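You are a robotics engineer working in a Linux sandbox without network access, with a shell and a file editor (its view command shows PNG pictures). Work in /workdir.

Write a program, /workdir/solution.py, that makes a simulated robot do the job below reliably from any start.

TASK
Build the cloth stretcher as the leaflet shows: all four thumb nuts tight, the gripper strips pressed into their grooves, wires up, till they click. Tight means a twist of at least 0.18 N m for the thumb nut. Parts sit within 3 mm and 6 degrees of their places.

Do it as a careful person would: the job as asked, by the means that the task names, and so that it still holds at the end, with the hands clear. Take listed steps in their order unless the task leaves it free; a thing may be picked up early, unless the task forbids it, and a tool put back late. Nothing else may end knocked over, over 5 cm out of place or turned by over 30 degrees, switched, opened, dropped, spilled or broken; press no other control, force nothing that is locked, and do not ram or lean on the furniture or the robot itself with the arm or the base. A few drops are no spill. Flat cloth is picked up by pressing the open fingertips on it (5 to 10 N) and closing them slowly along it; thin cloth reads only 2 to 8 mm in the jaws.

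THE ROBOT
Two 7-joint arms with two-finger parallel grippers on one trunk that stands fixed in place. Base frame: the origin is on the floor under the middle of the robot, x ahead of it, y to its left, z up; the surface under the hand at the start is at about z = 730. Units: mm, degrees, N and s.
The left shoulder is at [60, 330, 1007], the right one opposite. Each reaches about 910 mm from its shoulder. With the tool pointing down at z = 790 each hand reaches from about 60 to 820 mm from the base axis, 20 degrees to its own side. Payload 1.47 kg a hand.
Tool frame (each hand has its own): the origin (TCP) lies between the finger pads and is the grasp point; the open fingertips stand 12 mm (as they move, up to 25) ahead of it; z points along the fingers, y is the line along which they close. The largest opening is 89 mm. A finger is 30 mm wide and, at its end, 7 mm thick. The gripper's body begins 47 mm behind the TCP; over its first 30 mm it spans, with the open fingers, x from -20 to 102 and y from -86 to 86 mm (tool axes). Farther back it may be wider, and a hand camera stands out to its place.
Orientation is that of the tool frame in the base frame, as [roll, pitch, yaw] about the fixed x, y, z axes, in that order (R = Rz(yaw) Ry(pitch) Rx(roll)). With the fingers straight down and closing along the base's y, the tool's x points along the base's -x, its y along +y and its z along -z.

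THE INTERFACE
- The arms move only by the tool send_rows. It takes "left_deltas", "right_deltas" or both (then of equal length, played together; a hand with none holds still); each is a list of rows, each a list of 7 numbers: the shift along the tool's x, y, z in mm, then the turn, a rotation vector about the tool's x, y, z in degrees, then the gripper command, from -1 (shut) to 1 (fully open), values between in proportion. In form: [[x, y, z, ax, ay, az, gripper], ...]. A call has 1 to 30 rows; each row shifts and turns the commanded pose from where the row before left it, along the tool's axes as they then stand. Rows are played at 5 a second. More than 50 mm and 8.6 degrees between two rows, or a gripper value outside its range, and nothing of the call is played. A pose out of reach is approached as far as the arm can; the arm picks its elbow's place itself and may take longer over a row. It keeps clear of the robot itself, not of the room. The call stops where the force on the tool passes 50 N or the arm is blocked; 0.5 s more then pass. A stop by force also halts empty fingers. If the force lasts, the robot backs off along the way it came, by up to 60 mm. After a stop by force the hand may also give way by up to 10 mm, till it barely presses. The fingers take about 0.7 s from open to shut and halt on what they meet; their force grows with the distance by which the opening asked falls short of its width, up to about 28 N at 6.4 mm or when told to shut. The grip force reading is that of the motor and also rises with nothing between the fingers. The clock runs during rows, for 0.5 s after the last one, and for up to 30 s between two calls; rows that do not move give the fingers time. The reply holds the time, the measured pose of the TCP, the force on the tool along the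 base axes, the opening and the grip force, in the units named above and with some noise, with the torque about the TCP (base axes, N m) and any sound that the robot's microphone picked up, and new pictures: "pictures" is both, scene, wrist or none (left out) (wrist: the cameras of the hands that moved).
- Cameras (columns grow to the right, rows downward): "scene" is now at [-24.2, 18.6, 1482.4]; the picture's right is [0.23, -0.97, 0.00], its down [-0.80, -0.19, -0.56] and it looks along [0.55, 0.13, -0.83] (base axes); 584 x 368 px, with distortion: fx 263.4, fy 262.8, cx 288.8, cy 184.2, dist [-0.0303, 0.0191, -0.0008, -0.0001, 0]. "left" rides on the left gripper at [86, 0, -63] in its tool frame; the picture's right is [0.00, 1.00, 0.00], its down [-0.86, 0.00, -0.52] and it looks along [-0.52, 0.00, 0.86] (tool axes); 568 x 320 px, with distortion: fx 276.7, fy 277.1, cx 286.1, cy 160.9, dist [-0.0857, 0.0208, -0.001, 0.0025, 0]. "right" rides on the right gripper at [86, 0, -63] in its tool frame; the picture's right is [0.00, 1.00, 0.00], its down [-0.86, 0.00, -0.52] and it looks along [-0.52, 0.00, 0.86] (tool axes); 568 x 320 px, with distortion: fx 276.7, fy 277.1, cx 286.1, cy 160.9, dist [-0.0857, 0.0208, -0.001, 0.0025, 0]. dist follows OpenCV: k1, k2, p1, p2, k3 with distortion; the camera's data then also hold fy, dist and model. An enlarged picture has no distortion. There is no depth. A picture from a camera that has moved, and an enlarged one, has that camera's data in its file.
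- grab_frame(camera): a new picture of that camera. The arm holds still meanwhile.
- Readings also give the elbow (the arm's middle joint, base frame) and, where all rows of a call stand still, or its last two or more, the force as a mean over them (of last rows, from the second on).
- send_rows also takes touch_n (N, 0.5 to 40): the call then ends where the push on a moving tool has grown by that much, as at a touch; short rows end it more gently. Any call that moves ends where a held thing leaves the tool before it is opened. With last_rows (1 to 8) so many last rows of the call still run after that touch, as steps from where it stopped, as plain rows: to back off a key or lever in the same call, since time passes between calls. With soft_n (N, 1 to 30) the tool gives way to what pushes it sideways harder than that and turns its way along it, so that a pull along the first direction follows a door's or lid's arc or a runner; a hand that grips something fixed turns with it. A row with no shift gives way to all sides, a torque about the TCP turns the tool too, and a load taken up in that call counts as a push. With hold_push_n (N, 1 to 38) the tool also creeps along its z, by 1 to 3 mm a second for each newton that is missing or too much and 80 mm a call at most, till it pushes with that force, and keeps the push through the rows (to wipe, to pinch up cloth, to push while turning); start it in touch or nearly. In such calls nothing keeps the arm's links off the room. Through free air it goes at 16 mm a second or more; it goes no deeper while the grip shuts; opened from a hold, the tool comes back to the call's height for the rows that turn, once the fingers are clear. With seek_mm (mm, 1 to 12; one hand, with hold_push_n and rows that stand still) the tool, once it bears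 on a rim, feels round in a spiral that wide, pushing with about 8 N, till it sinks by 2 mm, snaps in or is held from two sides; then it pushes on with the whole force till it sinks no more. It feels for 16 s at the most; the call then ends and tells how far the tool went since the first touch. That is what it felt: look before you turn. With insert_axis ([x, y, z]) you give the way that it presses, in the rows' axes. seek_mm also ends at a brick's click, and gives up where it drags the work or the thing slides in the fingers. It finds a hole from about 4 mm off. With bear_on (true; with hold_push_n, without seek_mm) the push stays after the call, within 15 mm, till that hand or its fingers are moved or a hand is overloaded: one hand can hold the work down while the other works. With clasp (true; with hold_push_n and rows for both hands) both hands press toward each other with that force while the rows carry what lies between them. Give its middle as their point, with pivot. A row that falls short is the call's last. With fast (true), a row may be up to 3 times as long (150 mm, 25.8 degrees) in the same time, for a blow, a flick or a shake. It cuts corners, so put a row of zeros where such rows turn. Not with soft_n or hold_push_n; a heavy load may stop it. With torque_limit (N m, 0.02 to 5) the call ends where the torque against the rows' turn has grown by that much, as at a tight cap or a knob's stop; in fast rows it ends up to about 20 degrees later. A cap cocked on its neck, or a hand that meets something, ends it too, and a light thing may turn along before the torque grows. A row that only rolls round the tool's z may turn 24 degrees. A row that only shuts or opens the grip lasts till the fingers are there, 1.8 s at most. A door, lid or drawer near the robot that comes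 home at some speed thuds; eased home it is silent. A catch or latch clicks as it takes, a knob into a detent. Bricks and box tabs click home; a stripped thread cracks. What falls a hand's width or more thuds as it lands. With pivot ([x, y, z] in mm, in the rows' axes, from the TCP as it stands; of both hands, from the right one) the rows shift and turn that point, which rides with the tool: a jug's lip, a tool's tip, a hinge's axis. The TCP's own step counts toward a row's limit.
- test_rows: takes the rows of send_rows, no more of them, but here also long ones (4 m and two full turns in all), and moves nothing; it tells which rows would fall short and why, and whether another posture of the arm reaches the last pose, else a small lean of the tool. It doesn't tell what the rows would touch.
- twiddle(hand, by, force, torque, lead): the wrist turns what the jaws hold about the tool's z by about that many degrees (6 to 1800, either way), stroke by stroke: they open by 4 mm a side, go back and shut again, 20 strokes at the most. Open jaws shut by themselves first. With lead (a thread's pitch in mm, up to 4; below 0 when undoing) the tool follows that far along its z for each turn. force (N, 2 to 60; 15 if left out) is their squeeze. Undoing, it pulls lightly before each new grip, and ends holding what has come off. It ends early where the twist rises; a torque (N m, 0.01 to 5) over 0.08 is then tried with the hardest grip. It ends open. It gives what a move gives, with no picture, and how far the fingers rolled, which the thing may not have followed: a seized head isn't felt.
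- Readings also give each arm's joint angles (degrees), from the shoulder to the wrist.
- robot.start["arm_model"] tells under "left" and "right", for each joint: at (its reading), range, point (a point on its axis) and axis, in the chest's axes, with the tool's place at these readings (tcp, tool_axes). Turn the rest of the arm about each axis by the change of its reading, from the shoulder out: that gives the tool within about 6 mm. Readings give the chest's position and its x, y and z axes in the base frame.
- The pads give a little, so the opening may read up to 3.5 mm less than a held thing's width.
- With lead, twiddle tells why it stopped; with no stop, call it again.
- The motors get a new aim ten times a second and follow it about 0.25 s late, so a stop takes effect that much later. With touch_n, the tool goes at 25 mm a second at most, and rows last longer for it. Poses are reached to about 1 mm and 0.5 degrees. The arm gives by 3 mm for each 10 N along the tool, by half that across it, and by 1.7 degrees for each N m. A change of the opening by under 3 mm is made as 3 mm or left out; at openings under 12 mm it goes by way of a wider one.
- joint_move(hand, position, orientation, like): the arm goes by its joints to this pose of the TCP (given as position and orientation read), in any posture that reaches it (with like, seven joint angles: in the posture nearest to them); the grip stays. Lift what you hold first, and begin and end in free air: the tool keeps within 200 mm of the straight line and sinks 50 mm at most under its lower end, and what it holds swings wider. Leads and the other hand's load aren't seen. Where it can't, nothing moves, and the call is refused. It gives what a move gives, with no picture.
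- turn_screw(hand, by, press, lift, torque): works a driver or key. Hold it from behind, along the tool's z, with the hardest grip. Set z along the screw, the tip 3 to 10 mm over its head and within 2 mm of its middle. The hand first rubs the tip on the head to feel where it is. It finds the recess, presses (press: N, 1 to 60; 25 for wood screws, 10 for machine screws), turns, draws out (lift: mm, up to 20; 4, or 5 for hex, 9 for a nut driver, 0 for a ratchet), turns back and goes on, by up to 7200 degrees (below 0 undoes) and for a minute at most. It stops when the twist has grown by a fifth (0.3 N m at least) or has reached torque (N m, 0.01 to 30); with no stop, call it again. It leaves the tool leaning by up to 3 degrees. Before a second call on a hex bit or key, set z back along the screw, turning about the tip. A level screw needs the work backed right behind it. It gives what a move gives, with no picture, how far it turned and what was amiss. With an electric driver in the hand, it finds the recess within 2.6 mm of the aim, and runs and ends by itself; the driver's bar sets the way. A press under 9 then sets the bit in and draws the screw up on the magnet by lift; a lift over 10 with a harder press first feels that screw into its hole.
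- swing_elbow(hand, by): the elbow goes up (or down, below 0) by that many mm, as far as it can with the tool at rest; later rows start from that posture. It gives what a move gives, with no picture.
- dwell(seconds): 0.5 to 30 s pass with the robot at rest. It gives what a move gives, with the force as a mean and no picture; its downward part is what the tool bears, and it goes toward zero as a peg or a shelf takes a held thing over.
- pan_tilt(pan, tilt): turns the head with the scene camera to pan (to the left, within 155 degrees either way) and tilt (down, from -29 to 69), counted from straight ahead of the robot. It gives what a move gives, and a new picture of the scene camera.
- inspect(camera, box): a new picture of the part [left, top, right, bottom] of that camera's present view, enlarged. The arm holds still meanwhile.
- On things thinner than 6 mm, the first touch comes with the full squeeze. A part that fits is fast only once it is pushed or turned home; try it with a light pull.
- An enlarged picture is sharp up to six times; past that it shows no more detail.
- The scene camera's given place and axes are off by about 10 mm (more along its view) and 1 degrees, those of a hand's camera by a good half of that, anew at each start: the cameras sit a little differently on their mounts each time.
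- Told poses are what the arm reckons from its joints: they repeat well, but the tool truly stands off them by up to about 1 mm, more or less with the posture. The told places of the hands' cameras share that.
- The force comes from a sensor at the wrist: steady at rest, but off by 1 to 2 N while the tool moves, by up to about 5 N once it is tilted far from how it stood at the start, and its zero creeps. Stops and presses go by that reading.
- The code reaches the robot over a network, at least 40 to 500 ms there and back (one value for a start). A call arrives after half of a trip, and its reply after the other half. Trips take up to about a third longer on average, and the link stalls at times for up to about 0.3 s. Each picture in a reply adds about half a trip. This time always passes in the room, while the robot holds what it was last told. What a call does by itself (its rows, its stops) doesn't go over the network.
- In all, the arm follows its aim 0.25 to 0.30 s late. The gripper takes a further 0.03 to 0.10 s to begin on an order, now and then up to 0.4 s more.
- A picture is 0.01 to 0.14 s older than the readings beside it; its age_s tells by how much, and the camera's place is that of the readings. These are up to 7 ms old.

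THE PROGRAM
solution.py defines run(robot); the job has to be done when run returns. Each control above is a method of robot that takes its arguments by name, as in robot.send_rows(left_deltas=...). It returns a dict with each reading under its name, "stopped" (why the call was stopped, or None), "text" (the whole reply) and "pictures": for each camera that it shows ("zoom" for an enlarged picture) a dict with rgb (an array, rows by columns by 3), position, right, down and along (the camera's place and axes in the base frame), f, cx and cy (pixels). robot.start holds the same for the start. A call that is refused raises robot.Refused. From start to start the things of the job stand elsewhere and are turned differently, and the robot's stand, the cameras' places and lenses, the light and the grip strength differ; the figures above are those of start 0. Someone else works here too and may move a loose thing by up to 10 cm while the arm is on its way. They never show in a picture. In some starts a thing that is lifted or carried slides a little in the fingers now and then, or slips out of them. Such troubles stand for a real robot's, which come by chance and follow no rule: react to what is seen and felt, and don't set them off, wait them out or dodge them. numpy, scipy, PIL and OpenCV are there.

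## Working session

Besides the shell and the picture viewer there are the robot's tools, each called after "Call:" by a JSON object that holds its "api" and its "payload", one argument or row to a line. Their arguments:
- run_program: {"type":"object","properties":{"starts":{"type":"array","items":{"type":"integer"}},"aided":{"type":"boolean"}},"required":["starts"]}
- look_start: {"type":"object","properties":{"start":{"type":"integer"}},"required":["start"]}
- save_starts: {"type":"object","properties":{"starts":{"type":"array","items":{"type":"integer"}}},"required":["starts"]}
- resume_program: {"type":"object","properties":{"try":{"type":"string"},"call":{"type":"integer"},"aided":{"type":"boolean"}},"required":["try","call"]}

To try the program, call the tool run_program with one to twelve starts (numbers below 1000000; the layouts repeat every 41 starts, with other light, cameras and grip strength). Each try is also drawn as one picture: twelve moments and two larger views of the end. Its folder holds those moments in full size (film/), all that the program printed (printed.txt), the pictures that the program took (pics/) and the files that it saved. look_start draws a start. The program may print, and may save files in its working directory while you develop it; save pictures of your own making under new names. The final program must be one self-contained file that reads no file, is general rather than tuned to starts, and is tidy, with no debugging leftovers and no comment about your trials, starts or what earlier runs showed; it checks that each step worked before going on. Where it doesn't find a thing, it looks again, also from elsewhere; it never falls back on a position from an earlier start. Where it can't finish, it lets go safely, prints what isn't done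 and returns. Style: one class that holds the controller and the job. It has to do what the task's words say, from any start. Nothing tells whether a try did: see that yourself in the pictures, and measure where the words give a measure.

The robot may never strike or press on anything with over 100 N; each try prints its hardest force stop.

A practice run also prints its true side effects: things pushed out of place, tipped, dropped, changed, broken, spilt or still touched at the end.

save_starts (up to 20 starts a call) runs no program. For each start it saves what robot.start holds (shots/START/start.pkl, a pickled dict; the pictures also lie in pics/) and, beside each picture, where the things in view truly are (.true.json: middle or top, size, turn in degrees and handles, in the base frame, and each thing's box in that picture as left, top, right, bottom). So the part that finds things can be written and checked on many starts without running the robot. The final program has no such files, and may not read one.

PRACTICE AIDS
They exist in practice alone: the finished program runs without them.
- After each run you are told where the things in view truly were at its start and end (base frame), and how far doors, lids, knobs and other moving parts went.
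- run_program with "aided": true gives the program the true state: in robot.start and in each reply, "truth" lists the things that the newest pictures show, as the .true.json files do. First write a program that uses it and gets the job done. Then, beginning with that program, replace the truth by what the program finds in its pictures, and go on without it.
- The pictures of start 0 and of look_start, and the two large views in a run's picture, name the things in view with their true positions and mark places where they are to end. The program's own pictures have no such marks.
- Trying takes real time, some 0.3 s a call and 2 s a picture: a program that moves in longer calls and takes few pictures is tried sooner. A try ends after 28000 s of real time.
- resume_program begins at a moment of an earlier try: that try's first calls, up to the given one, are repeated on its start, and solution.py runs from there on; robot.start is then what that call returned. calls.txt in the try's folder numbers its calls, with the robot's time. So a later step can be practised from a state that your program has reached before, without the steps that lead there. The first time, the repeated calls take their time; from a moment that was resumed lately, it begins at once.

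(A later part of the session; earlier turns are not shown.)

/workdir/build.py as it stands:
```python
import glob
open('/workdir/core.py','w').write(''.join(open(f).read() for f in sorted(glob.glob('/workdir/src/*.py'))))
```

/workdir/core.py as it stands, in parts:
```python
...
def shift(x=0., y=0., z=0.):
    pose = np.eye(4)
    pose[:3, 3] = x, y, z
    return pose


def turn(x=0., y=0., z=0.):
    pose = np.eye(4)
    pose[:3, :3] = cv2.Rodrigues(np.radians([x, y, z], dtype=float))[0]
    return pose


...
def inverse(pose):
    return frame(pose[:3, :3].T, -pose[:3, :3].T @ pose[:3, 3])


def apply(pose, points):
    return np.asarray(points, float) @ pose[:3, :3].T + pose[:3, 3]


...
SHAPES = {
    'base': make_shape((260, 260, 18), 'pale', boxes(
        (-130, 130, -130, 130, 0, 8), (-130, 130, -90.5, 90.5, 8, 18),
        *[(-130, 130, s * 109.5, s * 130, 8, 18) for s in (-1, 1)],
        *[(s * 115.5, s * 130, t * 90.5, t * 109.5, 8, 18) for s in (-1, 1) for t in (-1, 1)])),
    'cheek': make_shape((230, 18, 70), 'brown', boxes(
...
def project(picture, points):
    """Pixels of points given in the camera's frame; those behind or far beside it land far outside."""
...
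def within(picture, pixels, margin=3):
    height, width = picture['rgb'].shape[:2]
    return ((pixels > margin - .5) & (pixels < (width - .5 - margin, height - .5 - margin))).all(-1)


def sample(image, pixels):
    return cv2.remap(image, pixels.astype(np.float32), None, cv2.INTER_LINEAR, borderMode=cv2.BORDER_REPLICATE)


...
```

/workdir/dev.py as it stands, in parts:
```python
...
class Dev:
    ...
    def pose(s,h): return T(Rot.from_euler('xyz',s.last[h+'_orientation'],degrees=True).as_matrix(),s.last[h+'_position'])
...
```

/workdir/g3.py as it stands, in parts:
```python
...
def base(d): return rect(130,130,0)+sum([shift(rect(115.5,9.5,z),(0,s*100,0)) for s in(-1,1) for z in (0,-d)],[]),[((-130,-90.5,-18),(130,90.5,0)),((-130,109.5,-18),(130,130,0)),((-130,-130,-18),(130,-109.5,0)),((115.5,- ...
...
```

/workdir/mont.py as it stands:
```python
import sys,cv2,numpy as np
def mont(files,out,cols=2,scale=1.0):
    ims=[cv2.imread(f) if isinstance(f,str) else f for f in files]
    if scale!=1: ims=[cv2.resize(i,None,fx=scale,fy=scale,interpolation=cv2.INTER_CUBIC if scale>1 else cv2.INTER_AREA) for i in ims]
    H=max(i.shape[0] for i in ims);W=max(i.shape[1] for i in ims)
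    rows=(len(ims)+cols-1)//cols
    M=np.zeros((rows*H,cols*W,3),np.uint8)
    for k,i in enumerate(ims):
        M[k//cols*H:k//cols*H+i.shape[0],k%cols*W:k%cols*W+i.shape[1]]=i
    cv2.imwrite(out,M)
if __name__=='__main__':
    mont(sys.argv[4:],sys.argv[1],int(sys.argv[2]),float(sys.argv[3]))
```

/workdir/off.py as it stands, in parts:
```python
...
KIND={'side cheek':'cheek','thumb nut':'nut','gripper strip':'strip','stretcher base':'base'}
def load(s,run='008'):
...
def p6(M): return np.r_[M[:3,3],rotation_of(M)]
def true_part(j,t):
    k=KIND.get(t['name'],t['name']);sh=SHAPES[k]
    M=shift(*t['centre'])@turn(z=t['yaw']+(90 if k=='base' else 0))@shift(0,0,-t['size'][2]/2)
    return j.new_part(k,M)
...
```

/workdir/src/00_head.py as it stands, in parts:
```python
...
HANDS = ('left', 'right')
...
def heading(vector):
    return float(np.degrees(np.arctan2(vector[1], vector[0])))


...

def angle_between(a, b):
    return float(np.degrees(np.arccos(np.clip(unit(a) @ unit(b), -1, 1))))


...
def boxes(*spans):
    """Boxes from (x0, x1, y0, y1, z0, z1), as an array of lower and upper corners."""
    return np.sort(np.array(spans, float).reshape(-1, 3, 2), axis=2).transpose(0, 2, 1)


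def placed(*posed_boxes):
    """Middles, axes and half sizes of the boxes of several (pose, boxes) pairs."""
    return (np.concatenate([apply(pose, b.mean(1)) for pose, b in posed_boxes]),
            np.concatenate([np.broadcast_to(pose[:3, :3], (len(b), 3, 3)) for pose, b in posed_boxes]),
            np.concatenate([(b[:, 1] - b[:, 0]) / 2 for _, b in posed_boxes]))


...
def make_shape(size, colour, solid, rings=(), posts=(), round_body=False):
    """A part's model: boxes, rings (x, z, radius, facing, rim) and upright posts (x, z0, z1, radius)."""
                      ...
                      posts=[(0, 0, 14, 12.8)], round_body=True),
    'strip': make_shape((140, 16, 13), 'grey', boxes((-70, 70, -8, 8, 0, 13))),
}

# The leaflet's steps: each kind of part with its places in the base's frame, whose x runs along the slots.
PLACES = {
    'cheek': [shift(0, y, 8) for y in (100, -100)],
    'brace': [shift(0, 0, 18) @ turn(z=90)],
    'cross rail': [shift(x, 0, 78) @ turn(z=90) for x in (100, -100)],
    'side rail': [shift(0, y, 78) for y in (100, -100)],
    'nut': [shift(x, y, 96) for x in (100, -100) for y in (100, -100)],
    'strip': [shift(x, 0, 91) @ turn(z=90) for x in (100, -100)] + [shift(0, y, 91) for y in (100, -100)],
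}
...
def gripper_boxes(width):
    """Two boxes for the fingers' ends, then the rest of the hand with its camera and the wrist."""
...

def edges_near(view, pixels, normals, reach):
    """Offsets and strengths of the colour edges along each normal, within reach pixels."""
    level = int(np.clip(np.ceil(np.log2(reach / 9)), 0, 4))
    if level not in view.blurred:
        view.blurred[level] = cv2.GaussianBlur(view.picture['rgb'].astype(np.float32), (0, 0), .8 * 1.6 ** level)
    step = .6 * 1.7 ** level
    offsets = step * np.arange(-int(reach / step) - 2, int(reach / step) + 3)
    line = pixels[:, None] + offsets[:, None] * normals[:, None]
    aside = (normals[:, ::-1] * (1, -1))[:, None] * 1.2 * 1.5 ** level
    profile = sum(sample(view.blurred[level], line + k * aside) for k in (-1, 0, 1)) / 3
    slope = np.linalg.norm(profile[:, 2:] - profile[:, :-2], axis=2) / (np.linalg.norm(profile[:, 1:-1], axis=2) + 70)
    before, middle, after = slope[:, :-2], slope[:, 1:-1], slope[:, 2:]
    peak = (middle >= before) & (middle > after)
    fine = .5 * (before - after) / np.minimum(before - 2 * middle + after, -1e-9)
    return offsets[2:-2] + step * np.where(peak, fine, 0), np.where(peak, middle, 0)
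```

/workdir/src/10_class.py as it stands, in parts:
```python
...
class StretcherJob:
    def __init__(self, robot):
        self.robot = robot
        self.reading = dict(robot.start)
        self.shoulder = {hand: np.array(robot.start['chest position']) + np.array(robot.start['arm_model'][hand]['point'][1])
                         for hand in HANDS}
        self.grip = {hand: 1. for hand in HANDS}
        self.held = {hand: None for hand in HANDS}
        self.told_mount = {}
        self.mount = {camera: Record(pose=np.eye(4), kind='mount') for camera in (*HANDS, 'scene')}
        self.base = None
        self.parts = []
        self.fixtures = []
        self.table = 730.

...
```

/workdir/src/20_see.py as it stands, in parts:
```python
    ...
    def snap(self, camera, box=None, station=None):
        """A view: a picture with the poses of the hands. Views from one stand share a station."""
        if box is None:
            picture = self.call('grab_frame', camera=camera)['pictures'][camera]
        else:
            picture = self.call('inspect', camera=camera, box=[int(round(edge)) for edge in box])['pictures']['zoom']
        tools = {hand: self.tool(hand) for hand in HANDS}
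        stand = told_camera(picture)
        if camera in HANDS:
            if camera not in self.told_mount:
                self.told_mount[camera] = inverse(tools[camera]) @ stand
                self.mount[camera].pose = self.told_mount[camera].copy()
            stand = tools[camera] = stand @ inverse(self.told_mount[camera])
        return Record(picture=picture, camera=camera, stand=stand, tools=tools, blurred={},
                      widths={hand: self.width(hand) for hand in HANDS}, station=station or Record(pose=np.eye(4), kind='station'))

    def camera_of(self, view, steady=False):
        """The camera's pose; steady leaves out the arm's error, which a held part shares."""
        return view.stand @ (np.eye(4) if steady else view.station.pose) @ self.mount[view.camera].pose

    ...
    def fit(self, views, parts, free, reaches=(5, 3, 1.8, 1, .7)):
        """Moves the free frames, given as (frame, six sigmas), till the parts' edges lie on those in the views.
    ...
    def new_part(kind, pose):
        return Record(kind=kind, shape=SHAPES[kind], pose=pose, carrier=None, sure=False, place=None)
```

```bash
cd /workdir; cat >> off.py <<'E'
def calibrated(s):
    j,V,L=load(s);m,b=pickle.load(open('/workdir/cal.pkl','rb'))[s]
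    for c in m: j.mount[c].pose=m[c]
    j.base=j.new_part('base',b);j.parts.append(j.base);j.base.sure=True;j.table=b[2,3]-8
    return j,V,L
E
cat > t2.py <<'E'
from off import *
import collections
for s in (2,5,7,9,11,14,18):
    j,V,L=calibrated(s);D=collections.defaultdict(list)
    for v in V:
        if v.tag=='scene':continue
        rgb=v.picture['rgb'].astype(np.float32)+3;cam=j.camera_of(v)
        lg=np.log(rgb);neutral=(np.ptp(lg,axis=2)<.22)&(rgb[...,1]>np.percentile(rgb[...,1],60))
        if neutral.mean()>.1:
            w=np.median(lg[neutral],0);D[v.camera,'table'].append([w[0]-w[1],w[2]-w[1],np.exp(w[1])])
        blue=lg[...,2]-lg[...,0]>.35
        if blue.mean()>.1:
            w=np.median(lg[blue],0);D[v.camera,'mat'].append([w[0]-w[1],w[2]-w[1],np.exp(w[1])])
        for t in L['truth']:
            k=KIND.get(t['name'],t['name'])
            if k not in SHAPES or t['tilt']: continue
            p=true_part(j,t);p.pose[2,3]+=j.table-730
            sz=p.shape.size
            P=np.array([[x,y,sz[2]] for x in np.linspace(-.25,.25,8)*sz[0] for y in np.array([-.1,.1])*sz[1]]) if k!='nut' else np.array([[8*np.cos(a),8*np.sin(a),14] for a in range(7)])
            u=project(v.picture,apply(inverse(cam)@p.pose,P))
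            if within(v.picture,u).all():
                w=np.median(sample(lg,u[None])[0],0);D[v.camera,p.shape.colour].append([w[0]-w[1],w[2]-w[1],np.exp(w[1])])
    for c in('scene','left','right'):
        W=np.median(D[c,'table'],0)
        print(s,c[0],'W',W[:2],'sd',np.std(D[c,'table'],0)[:2],*[f"{k} {np.percentile(D[c,k],20,0)[:2]-W[:2]}{np.percentile(D[c,k],80,0)[:2]-W[:2]} {np.median(D[c,k],0)[2]:.0f}" for k in('mat','pale','brown','grey','black') if D[c,k]])
E
python t2.py | sed 's/\[ /[/g; s/ \]/]/g; s/  */ /g; s/0\././g'
```

```text
2 s W [.03 . ] sd [.01 .01] mat [-.3 .28][-.29 .31] 102 pale [-.08 -.19][.16 .13] 145 brown [.31 -.19][.41 -.15] 95 grey [-.11 -.05][.02 .11] 132 black [-.02 -.01][. .03] 216
2 l W [.01 -.02] sd [.01 .01] mat [-.31 .3][-.3 .31] 88 pale [.13 -.31][.17 -.2] 162 brown [.22 -.28][.46 -.12] 75 grey [.04 -.1][.05 -.07] 121 black [.01 .01][.02 .01] 56
2 r W [-.01 -.01] sd [.01 .02] mat [-.32 .3][-.3 .32] 96 pale [.12 -.29][.16 -.18] 177 brown [.22 -.22][.43 -.03] 83 grey [.02 -.07][.04 -.05] 153 black [-.01 .03][. .09] 67
5 s W [-.03 -.01] sd [.01 .01] mat [-.3 .29][-.27 .29] 96 pale [.11 -.21][.14 -.18] 203 brown [.36 -.22][.42 -.16] 82 grey [.02 -.08][.04 -.07] 131 black [-. -.03][.02 .03] 74
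5 l W [-.01 -.03] sd [.01 .01] mat [-.29 .28][-.27 .3] 99 pale [.14 -.31][.17 -.22] 197 brown [.37 -.3][.48 -.21] 90 grey [.03 -.11][.12 -.07] 141 black [. .][.01 .05] 75
5 r W [-.03 -.02] sd [.01 .02] mat [-.31 .3][-.29 .31] 104 pale [.11 -.29][.16 -.2] 211 brown [.37 -.26][.47 -.16] 95 grey [.02 -.07][.04 -.05] 166 black [-.02 .06][. .09] 63
7 s W [.07 -.09] sd [.01 .01] mat [-.31 .3][-.3 .31] 88 pale [.15 -.3][.18 -.26] 170 brown [.3 -.22][.41 -.12] 108 grey [.02 -.06][.03 -.06] 133 black [-.01 .06][-.01 .06] 66
7 l W [.04 -.06] sd [.02 .02] mat [-.3 .3][-.29 .31] 112 pale [.06 -.3][.16 -.19] 209 brown [.21 -.22][.42 -.14] 103 grey [.03 -.07][.07 -.06] 158 black [.01 .02][.04 .08] 60
7 r W [. -.04] sd [.01 .02] mat [-.34 .32][-.32 .33] 64 pale [.13 -.3][.17 -.18] 127 brown [.27 -.24][.47 -.08] 61 grey [.02 -.07][.04 -.05] 102 black [-.02 .05][.01 .09] 35
9 s W [-.04 -.02] sd [.01 .02] mat [-.31 .29][-.3 .31] 90 pale [.13 -.28][.16 -.2] 165 brown [.44 -.28][.46 -.22] 79 grey [.02 -.09][.04 -.05] 119 black [.01 -. ][.03 .05] 65
9 l W [-.03 .02] sd [.01 .02] mat [-.31 .3][-.3 .31] 93 pale [.14 -.31][.17 -.19] 173 brown [.32 -.26][.44 -.1] 85 grey [.02 -.08][.07 -.05] 154 black [-.02 .04][-. .09] 74
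9 r W [-.01 .01] sd [.01 .02] mat [-.33 .3][-.31 .31] 94 pale [.12 -.31][.16 -.18] 174 brown [.35 -.19][.39 -.11] 89 grey [.01 -.07][.04 -.05] 149 black [-.03 .03][.01 .09] 62
11 s W [.02 -.03] sd [.01 .01] mat [-.3 .32][-.3 .32] 91 pale [.16 -.3][.19 -.26] 122 brown [.38 -.25][.42 -.2] 92 grey [.03 -.09][.05 -.05] 135 black [.02 .02][.04 .06] 54
11 l W [.08 -.03] sd [.02 .02] mat [-.31 .3][-.29 .31] 99 pale [.11 -.31][.17 -.18] 181 brown [.32 -.24][.44 -.16] 81 grey [.04 -.11][.08 -.07] 128 black [-. .05][.01 .06] 72
11 r W [.05 -.03] sd [.01 .02] mat [-.31 .31][-.3 .32] 100 pale [.11 -.28][.16 -.17] 183 brown [.27 -.22][.43 -.07] 86 grey [.02 -.09][.06 -.05] 150 black [-.01 .06][.01 .08] 60
14 s W [.01 -.03] sd [.02 .03] mat [-.28 .27][-.28 .29] 83 pale [.14 -.28][.16 -.24] 156 brown [.41 -.29][.45 -.18] 85 grey [.03 -.13][.08 -.09] 99 black [.01 .01][.03 .02] 52
14 l W [.01 -.01] sd [.01 .01] mat [-.29 .27][-.26 .29] 83 pale [.14 -.37][.2 -.21] 164 brown [.41 -.35][.51 -.18] 79 grey [.08 -.16][.14 -.14] 98 black [.01 .01][.01 .01] 54
14 r W [.05 -.06] sd [.02 .03] mat [-.32 .3][-.29 .32] 81 pale [.13 -.33][.17 -.17] 168 brown [.39 -.28][.49 -.18] 82 grey [.02 -.11][.07 -.06] 130 black [-.02 .05][.02 .07] 51
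18 s W [-.06 .07] sd [.01 .03] mat [-.33 .31][-.31 .32] 97 pale [.16 -.28][.16 -.26] 170 brown [.34 -.26][.42 -.14] 94 grey [.02 -.07][.04 -.06] 131 black [-.02 .06][-. .08] 57
18 l W [-.02 .04] sd [.01 .01] mat [-.33 .31][-.31 .32] 90 pale [.13 -.3][.17 -.18] 168 brown [.35 -.25][.46 -.1] 83 grey [.03 -.07][.05 -.06] 102 black [.14 -.03][.22 .05] 77
18 r W [. .02] sd [.01 .02] mat [-.33 .31][-.31 .33] 98 pale [.13 -.29][.17 -.17] 177 brown [.36 -.24][.45 -.1] 88 grey [.02 -.06][.04 -.05] 137 black [-.02 .07][. .09] 67
```

```bash
cd /workdir; cat > t3.py <<'E'
from off import *
ims=[]
for s,lean,x0 in((18,20,-96.5),(14,20,-96.5)):
    j,V,L=calibrated(s)
    t=[t for t in L['seen'] if 'leaf' in t['name']][0]
    F=shift(t['centre'][0],t['centre'][1],j.table)@turn(z=t['yaw']+90)
    v=V[2];cam=j.camera_of(v)
    im=np.ascontiguousarray(v.picture['rgb'][...,::-1]);im=cv2.resize(im,None,fx=1.5,fy=1.5,interpolation=cv2.INTER_CUBIC)
    for x in(-96.5,0,40,96.5):
        for z in(0,265):
            for y in(-210,210):
                u=project(v.picture,apply(inverse(cam)@F,[[x,y,z]]))[0];cv2.circle(im,tuple(int(a) for a in (u+.5)*1.5),2,(0,0,255),-1);cv2.putText(im,f'{x:.0f}',tuple(int(a) for a in (u+.5)*1.5),0,.4,(0,0,255))
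    ims.append(im)
mont(ims,'v/a.png',2,1)
E
python t3.py
```

```text
(no output)
```

View /workdir/v/a.png

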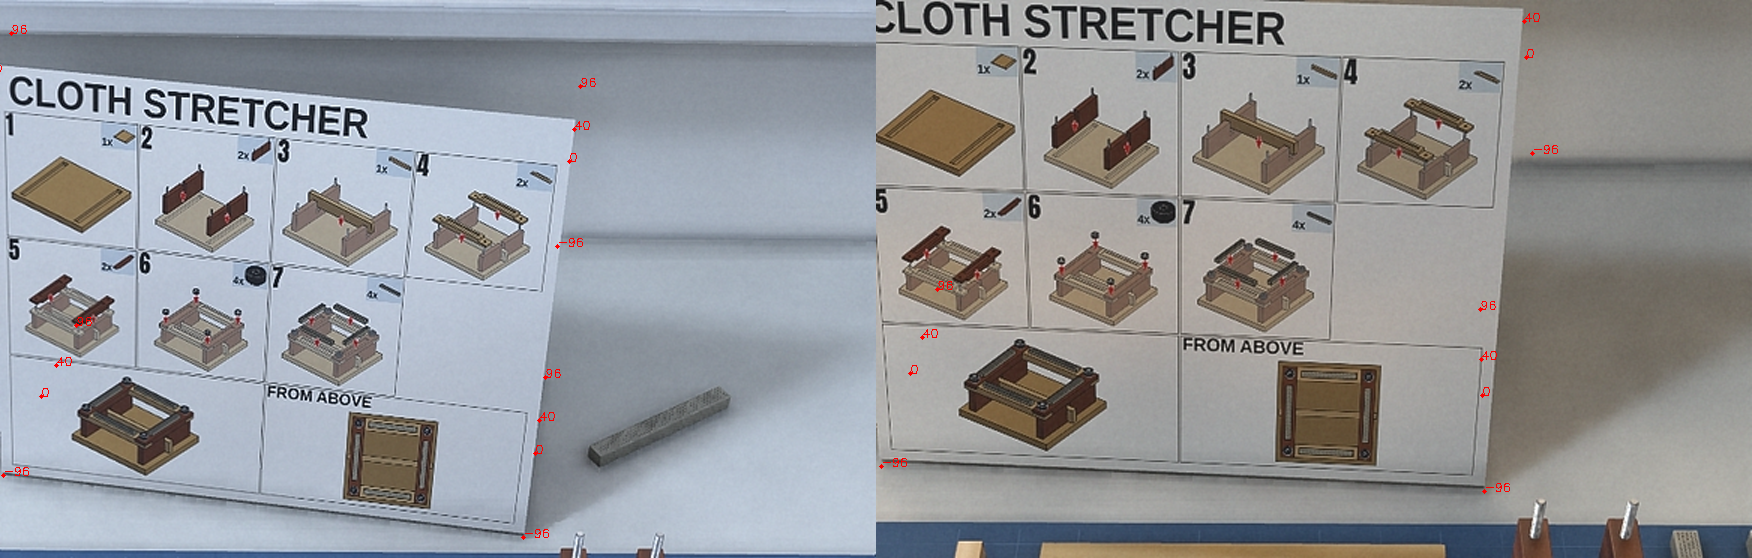

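```bash
cd /workdir; cat > t3.py <<'E'
from off import *
ims=[]
for s in (18,14):
    j,V,L=calibrated(s)
    t=[t for t in L['seen'] if 'leaf' in t['name']][0]
    F=shift(t['centre'][0],t['centre'][1],j.table)@turn(z=t['yaw']+90)@shift(-96.5)@turn(y=28)
    Y,Z=np.meshgrid(np.arange(230,-230,-1.),np.arange(320,-20,-1.));out=0
    for v in V[1:4]:
        u=project(v.picture,apply(inverse(j.camera_of(v))@F,np.stack([0*Y,Y,Z],-1)));w=within(v.picture,u)[...,None]
        out=np.where(w,sample(v.picture['rgb'],u),out)
    g=out[...,1].astype(float);d=cv2.GaussianBlur(g,(0,0),3)-g
    for prof,ax in((np.median(d[:,40:330],1),Z[:,0]),(np.median(d[60:220],0),Y[0]),(np.median(d[225:310],0),Y[0])):
        print([(int(ax[i]),round(prof[i])) for i in range(1,len(ax)-1) if prof[i]>2.5 and prof[i]>=prof[i-1] and prof[i]>prof[i+1]])
    ims.append(np.ascontiguousarray(out[...,::-1].astype(np.uint8)))
mont(ims,'v/a.png',2,1.3)
E
python t3.py
```

```text
[(305, 38), (296, 91), (281, 12), (273, 37), (186, 26), (98, 26), (10, 28), (2, 55)]
[(210, 8), (200, 12), (100, 29), (-1, 25), (-101, 27), (-211, 17)]
[(212, 6), (202, 22), (109, 4), (107, 7), (97, 6), (87, 3), (0, 32), (-67, 37), (-70, 31), (-78, 23), (-123, 25), (-131, 27), (-134, 28), (-201, 32), (-211, 32)]
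[(301, 23), (297, 40), (283, 3), (275, 34), (188, 19), (100, 24), (12, 28), (4, 55)]
[(210, 6), (199, 11), (100, 30), (1, 21), (-1, 29), (-100, 29), (-211, 12)]
[(211, 3), (201, 27), (111, 3), (109, 3), (107, 3), (97, 8), (90, 3), (79, 3), (1, 39), (-66, 24), (-70, 27), (-77, 21), (-123, 21), (-129, 19), (-131, 28), (-134, 34), (-201, 25), (-211, 22)]
```

View /workdir/v/a.png

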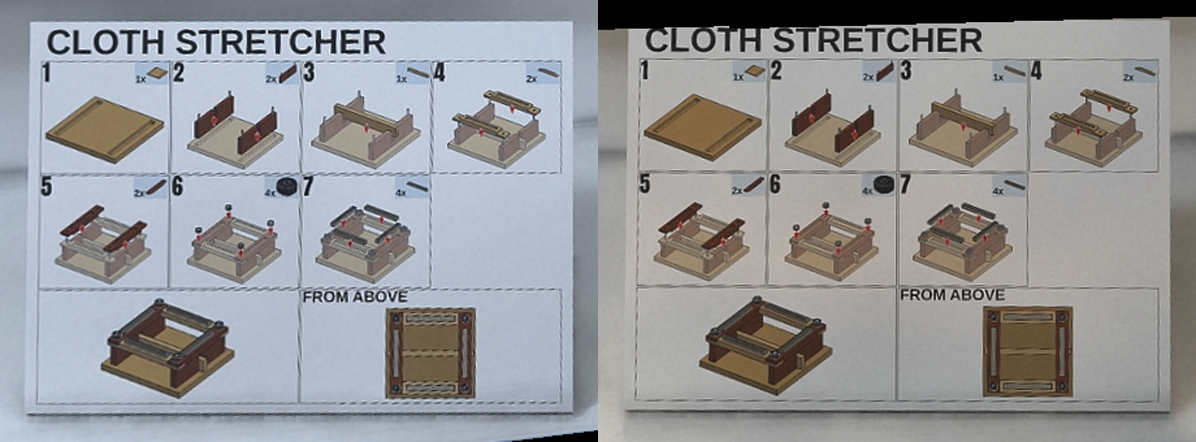

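```bash
cd /workdir; python - <<'E'
s=open('src/00_head.py').read()
s=s.replace("""def angle_between(a, b):""",'''def ramp(value, zero, one):
    return np.clip((value - zero) / (one - zero), 0, 1)


def angle_between(a, b):''')
s=s.replace("""    'strip': make_shape((140, 16, 13), 'grey', boxes((-70, 70, -8, 8, 0, 13))),
}
""","""    'strip': make_shape((140, 16, 13), 'grey', boxes((-70, 70, -8, 8, 0, 13))),
    'mat': make_shape((350, 900, 8), 'blue', boxes((-175, 175, -450, 450, 0, 8))),
}
CHEEK_STANDS = boxes(*[(x - 13, x + 13, y + s * 9.5, y + s * 16, 8, 20) for x in (-80, 80) for y in (-178, -232) for s in (-1, 1)])

# The leaflet in a frame at the middle of its foot: its bulk, and spots on it with and without a drawing.
LEAFLET = boxes(*[(.53 * z - 4, 195, -214, 214, z, z + 34) for z in range(0, 270, 34)])
DRAWN = apply(turn(y=28), [(0, y, z) for z, row in ((222, (151, 51, -50, -150)), (134, (151, 51, -50)), (52, (100, -100))) for y in row])
BLANK = apply(turn(y=28), [(0, y, z) for z, row in ((222, (100, 0, -100)), (180, (151, 51, -50)), (134, (100, 0, -150)),
                                                    (52, (170, 30, -40, -160))) for y in row])
""")
s=s.replace("""def edges_near(view""",'''def silhouette(picture, camera, solids):
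    """1 where one of the placed boxes shows in the picture, else 0."""
    mask = np.zeros(picture['rgb'].shape[:2], np.uint8)
    signs = np.array(list(itertools.product((-1, 1), repeat=3)))
    for middle, axes, half in zip(*solids):
        corners = apply(inverse(camera), middle + (signs * half) @ axes.T)
        if corners[:, 2].min() > 10:
            cv2.fillConvexPoly(mask, cv2.convexHull(project(picture, corners).clip(-5000, 5000).astype(np.int32)), 1)
    return mask


def bar_matches(image, length, width, pitch):
    """The best match of a bar, brighter than its surroundings, at each cell of a map, and its heading."""
    rows, columns = image.shape
    side = int(np.hypot(rows, columns))
    long, wide, band = (2 * int(size / pitch / 2) + 1 for size in (length, width, 7))
    best, headings = np.full(image.shape, -1, np.float32), np.zeros(image.shape, np.float32)
    for angle in np.linspace(0, 180, 2 if length == width < 50 else 45, endpoint=False):
        warp = cv2.getRotationMatrix2D((columns / 2, rows / 2), angle, 1)
        warp[:, 2] += (side - columns) / 2, (side - rows) / 2
        turned = cv2.warpAffine(image, warp, (side, side))
        inside, flank, cap = (cv2.blur(turned, size) for size in ((long, wide), (long, band), (band, wide)))
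        flanks = [np.roll(flank, s * ((wide + band) // 2 + 2), 0) for s in (-1, 1)]
        caps = [np.roll(cap, s * ((long + band) // 2 + 2), 1) for s in (-1, 1)]
        match = inside - .3 * (flanks[0] + flanks[1]) - .12 * (caps[0] + caps[1])
        match = cv2.warpAffine(match, warp, (columns, rows), flags=cv2.INTER_LINEAR | cv2.WARP_INVERSE_MAP)
        headings[match > best] = angle
        best = np.maximum(best, match)
    return best, headings


def edges_near(view''')
s=s.replace("view.blurred","view.cache")
open('src/00_head.py','w').write(s)
s=open('src/20_see.py').read().replace("blurred={}","cache={}");open('src/20_see.py','w').write(s)
s=open('off.py').read().replace("blurred={}","cache={}");open('off.py','w').write(s)
s=open('src/10_class.py').read().replace("        self.base = None\n","        self.white = {}\n        self.base = self.mat = None\n");open('src/10_class.py','w').write(s)
E
cat > src/30_find.py <<'E'
    # ------------------------------------------------------------ finding things

    def colours(self, view):
        """How much each pixel looks like each colour of the kit, from 0 to 1."""
        if 'colours' not in view.cache:
            log = np.log(cv2.GaussianBlur(view.picture['rgb'].astype(np.float32), (0, 0), .9) + 3)
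            if view.camera not in self.white:
                neutral = log[(np.ptp(log, axis=2) < .3) & (log[..., 1] >= np.percentile(log[..., 1], 60))]
                self.white[view.camera] = np.median(neutral - neutral[:, 1:2], axis=0)
            red, light, blue = cv2.split(log - self.white[view.camera])
            red, blue, warm = red - light, blue - light, red - blue
            mat = warm < -.4
            light = light - (np.median(light[mat]) + .72 if mat.mean() > .05 else np.percentile(light, 80))
            hue = red / np.maximum(warm, .05)
            view.cache['colours'] = {
                'pale': ramp(warm, .2, .28) * ramp(hue, .2, .27) * ramp(hue, .56, .49),
                'brown': ramp(red, .12, .2) * ramp(hue, .48, .55) * ramp(light, -.1, -.3),
                'black': ramp(light, -.65, -.85) * ramp(abs(warm + .04), .3, .2),
                'grey': (ramp(warm, -.2, -.05) * ramp(warm, .36, .26) * ramp(light, -1.2, -.95)
                         * (ramp(warm, -.02, .1) + ramp(light, 0, -.35)) / 2),
                'wood': ramp(warm, .1, .4), 'vivid': ramp(red, .6, .8)}
        return view.cache['colours']

    def overhead(self, views, colour, cells, height, masked=()):
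        """A map of one colour at a height above the table, each cell from the view that has it most centrally."""
        points = np.dstack([cells, np.full(cells.shape[:2], self.table + height)])
        result, nearest = np.zeros(cells.shape[:2], np.float32), np.full(cells.shape[:2], 1.)
        for view in views:
            camera = self.camera_of(view)
            pixels = project(view.picture, apply(inverse(camera), points))
            off_centre = abs(2 * pixels / view.picture['rgb'].shape[1::-1] - 1).max(2)
            hands = [(view.tools[hand], gripper_boxes(view.widths[hand]) + [[-5], [5]]) for hand in HANDS]
            free = 1 - silhouette(view.picture, camera, placed(*hands, *masked))
            result = np.where(off_centre < nearest, sample(self.colours(view)[colour] * free, pixels), result)
            nearest = np.minimum(nearest, off_centre)
        return result

    def sightings(self, views, kind, middle, span, count, masked=()):
        """Likely poses of a kind of part within span (x, y) of middle, by colour and size, the best first."""
        shape = SHAPES[kind]
        pitch = 4 if kind == 'base' else 2
        x, y = (np.arange(c - s, c + s, pitch) for c, s in zip(middle, span))
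        cells = np.dstack(np.meshgrid(x, y))
        low, high = (self.overhead(views, shape.colour, cells, 5 + share * shape.size[2], masked) for share in (.25, .9))
        match, headings = bar_matches(np.minimum(low, high), shape.size[0] - 4, shape.size[1] - 3, pitch)
        found = []
        while len(found) < count and match.max() > .2:
            cell = np.unravel_index(match.argmax(), match.shape)
            pose = shift(*cells[cell], self.table + 6) @ turn(z=headings[cell])
            found.append(Record(pose=pose, match=match[cell]))
            offset = abs((cells - cells[cell]) @ pose[:2, :2])
            match[(offset < (.6 * shape.size[0], 9 if kind == 'cheek' else .6 * shape.size[1] + 4)).all(2)] = 0
        return found
E
python build.py
cat > t1.py <<'E'
from off import *
cal={};ims=[]
for s in (2,5,7,9,11,14,18):
    j,V,L=calibrated(s);t0=time.time();b=j.base;B=b.pose.copy()
    j.mount['scene'].pose=np.eye(4);j.colours(V[0])
    S=[v for v in V if v.tag=='scenez']
    f=j.sightings(V[:1],'base',(550,0),(450,650),3)
    print(s,j.white,[(p6(inverse(B)@x.pose),round(x.match,2)) for x in f],round(time.time()-t0,1))
    d=B[:3,3]-f[0].pose[:3,3];d[2]=0
    j.mount['scene'].pose=inverse(S[0].stand)@shift(*d)@S[0].stand
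    m=j.new_part('mat',B@shift(-10,0,-8));free=[(j.mount['scene'],(10,10,15,1,1,1))]
    r=j.fit(S,[b],free,(8,5,3,2))
    r=j.fit(S,[b,m],free+[(m,(5,5,.5,.05,.05,1))],(12,8,5,3,2,1))
    print('   ',p6(j.mount['scene'].pose),p6(inverse(B)@m.pose),[round(x.share,2) for x in r])
    cal[s]=({c:m.pose for c,m in j.mount.items()},B)
    x,y=np.arange(-260,380,2.)+B[0,3],np.arange(-680,620,2.)+B[1,3];cells=np.dstack(np.meshgrid(x,y))
    o={c:j.overhead(S,c,cells,15) for c in('pale','brown','black','grey')}
    im=o['pale'][...,None]*(0,255,255)+o['brown'][...,None]*(0,0,255)+o['black'][...,None]*(255,80,0)+o['grey'][...,None]*(200,200,200)
    ims.append(np.ascontiguousarray(im.clip(0,255).astype(np.uint8).transpose(1,0,2)[::-1,::-1]))
pickle.dump(cal,open('cal.pkl','wb'))
mont(ims[1:],'v/a.png',2,1.2)
E
python t1.py
```

```text
2 {'scene': array([0.03, 0.  , 0.01], dtype=float32)} [(array([-8.96, -1.84, -2.02,  0.06, -0.08,  0.16]), np.float32(0.95)), (array([-25.4 , 158.12,  -1.86,  -0.03,  -0.12, 100.16]), np.float32(0.33)), (array([-164.93,  -10.27,   -2.25,    0.06,   -0.09,    4.16]), np.float32(0.29))] 0.1
    [ 6.04  1.85 -8.54  0.68 -0.45  0.58] [-10.03  -0.25  -8.52  -0.01   0.05  -0.02] [np.float64(1.0), np.float64(0.94)]
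5 {'scene': array([-0.04,  0.  ,  0.01], dtype=float32)} [(array([-18.35,  -8.02,  -1.98,  -0.01,   0.05,   0.36]), np.float32(0.92)), (array([-174.32,  -13.01,   -1.86,   -0.01,    0.05,    0.36]), np.float32(0.31)), (array([-27.36, 151.93,  -2.  ,   0.04,   0.04, 100.36]), np.float32(0.3))] 0.1
    [ -4.63   3.45 -19.93   0.96  -0.24   0.96] [-9.86 -0.16 -8.22 -0.    0.04 -0.01] [np.float64(1.0), np.float64(0.94)]
7 {'scene': array([ 0.06,  0.  , -0.09], dtype=float32)} [(array([  4.91, -15.98,  -2.02,   0.09,  -0.07,  -0.05]), np.float32(0.98)), (array([ -2.94, 144.03,  -1.77,   0.01,  -0.13,  95.95]), np.float32(0.34)), (array([-151.1 ,  -19.83,   -2.22,    0.09,   -0.07,    3.95]), np.float32(0.3))] 0.1
    [-13.82   0.37  -9.76  -0.06  -0.12  -0.28] [-9.98 -0.17 -8.61 -0.    0.06 -0.01] [np.float64(1.0), np.float64(0.84)]
9 {'scene': array([-0.04,  0.  , -0.01], dtype=float32)} [(array([20.04, -3.15, -1.98,  0.03, -0.06,  0.44]), np.float32(0.99)), (array([ 18.81, 156.85,  -1.9 ,  -0.03,  -0.07,  92.44]), np.float32(0.35)), (array([-135.96,   -4.35,   -2.15,    0.03,   -0.06,    0.44]), np.float32(0.29))] 0.2
    [-10.3   -2.2  -19.09  -0.97   0.42   0.45] [-9.72 -0.13 -8.49 -0.01  0.03 -0.  ] [np.float64(1.0), np.float64(0.91)]
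11 {'scene': array([ 0.02,  0.  , -0.01], dtype=float32)} [(array([-7.16,  7.42, -2.  ,  0.09, -0.05,  0.01]), np.float32(0.97)), (array([-11.18, 167.42,  -1.75,   0.03,  -0.11,  92.01]), np.float32(0.37)), (array([148.84,  15.44,  -1.84,   0.09,  -0.06,   4.01]), np.float32(0.28))] 0.1
    [  9.16 -20.38  -4.37  -1.12  -0.08   0.03] [-13.13   0.26  -7.97  -0.    -0.     0.2 ] [np.float64(0.72), np.float64(0.41)]
14 {'scene': array([ 0.01,  0.  , -0.02], dtype=float32)} [(array([ 2.92, -5.48, -2.01,  0.06,  0.08,  0.03]), np.float32(1.0)), (array([  2.85, 154.52,  -1.85,   0.11,   0.02,  92.03]), np.float32(0.37)), (array([-153.08,   -5.55,   -1.78,    0.06,    0.08,    0.03]), np.float32(0.32))] 0.1
    [-0.42  1.23  6.69 -0.04 -0.52 -0.31] [-9.91 -0.18 -8.44  0.    0.04  0.01] [np.float64(1.0), np.float64(0.94)]
18 {'scene': array([-0.06,  0.  ,  0.08], dtype=float32)} [(array([ 4.9 , 30.35, -1.94,  0.09, -0.1 , -0.02]), np.float32(0.97)), (array([ -3.04, 190.35,  -1.7 ,  -0.02,  -0.15,  95.98]), np.float32(0.33)), (array([160.9 ,  30.29,  -1.66,   0.09,  -0.1 ,  -0.02]), np.float32(0.31))] 0.1
    [  6.22   3.52 -12.21   0.24   1.31  -0.22] [-9.86 -0.06 -8.36  0.    0.02 -0.03] [np.float64(1.0), np.float64(0.95)]
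```

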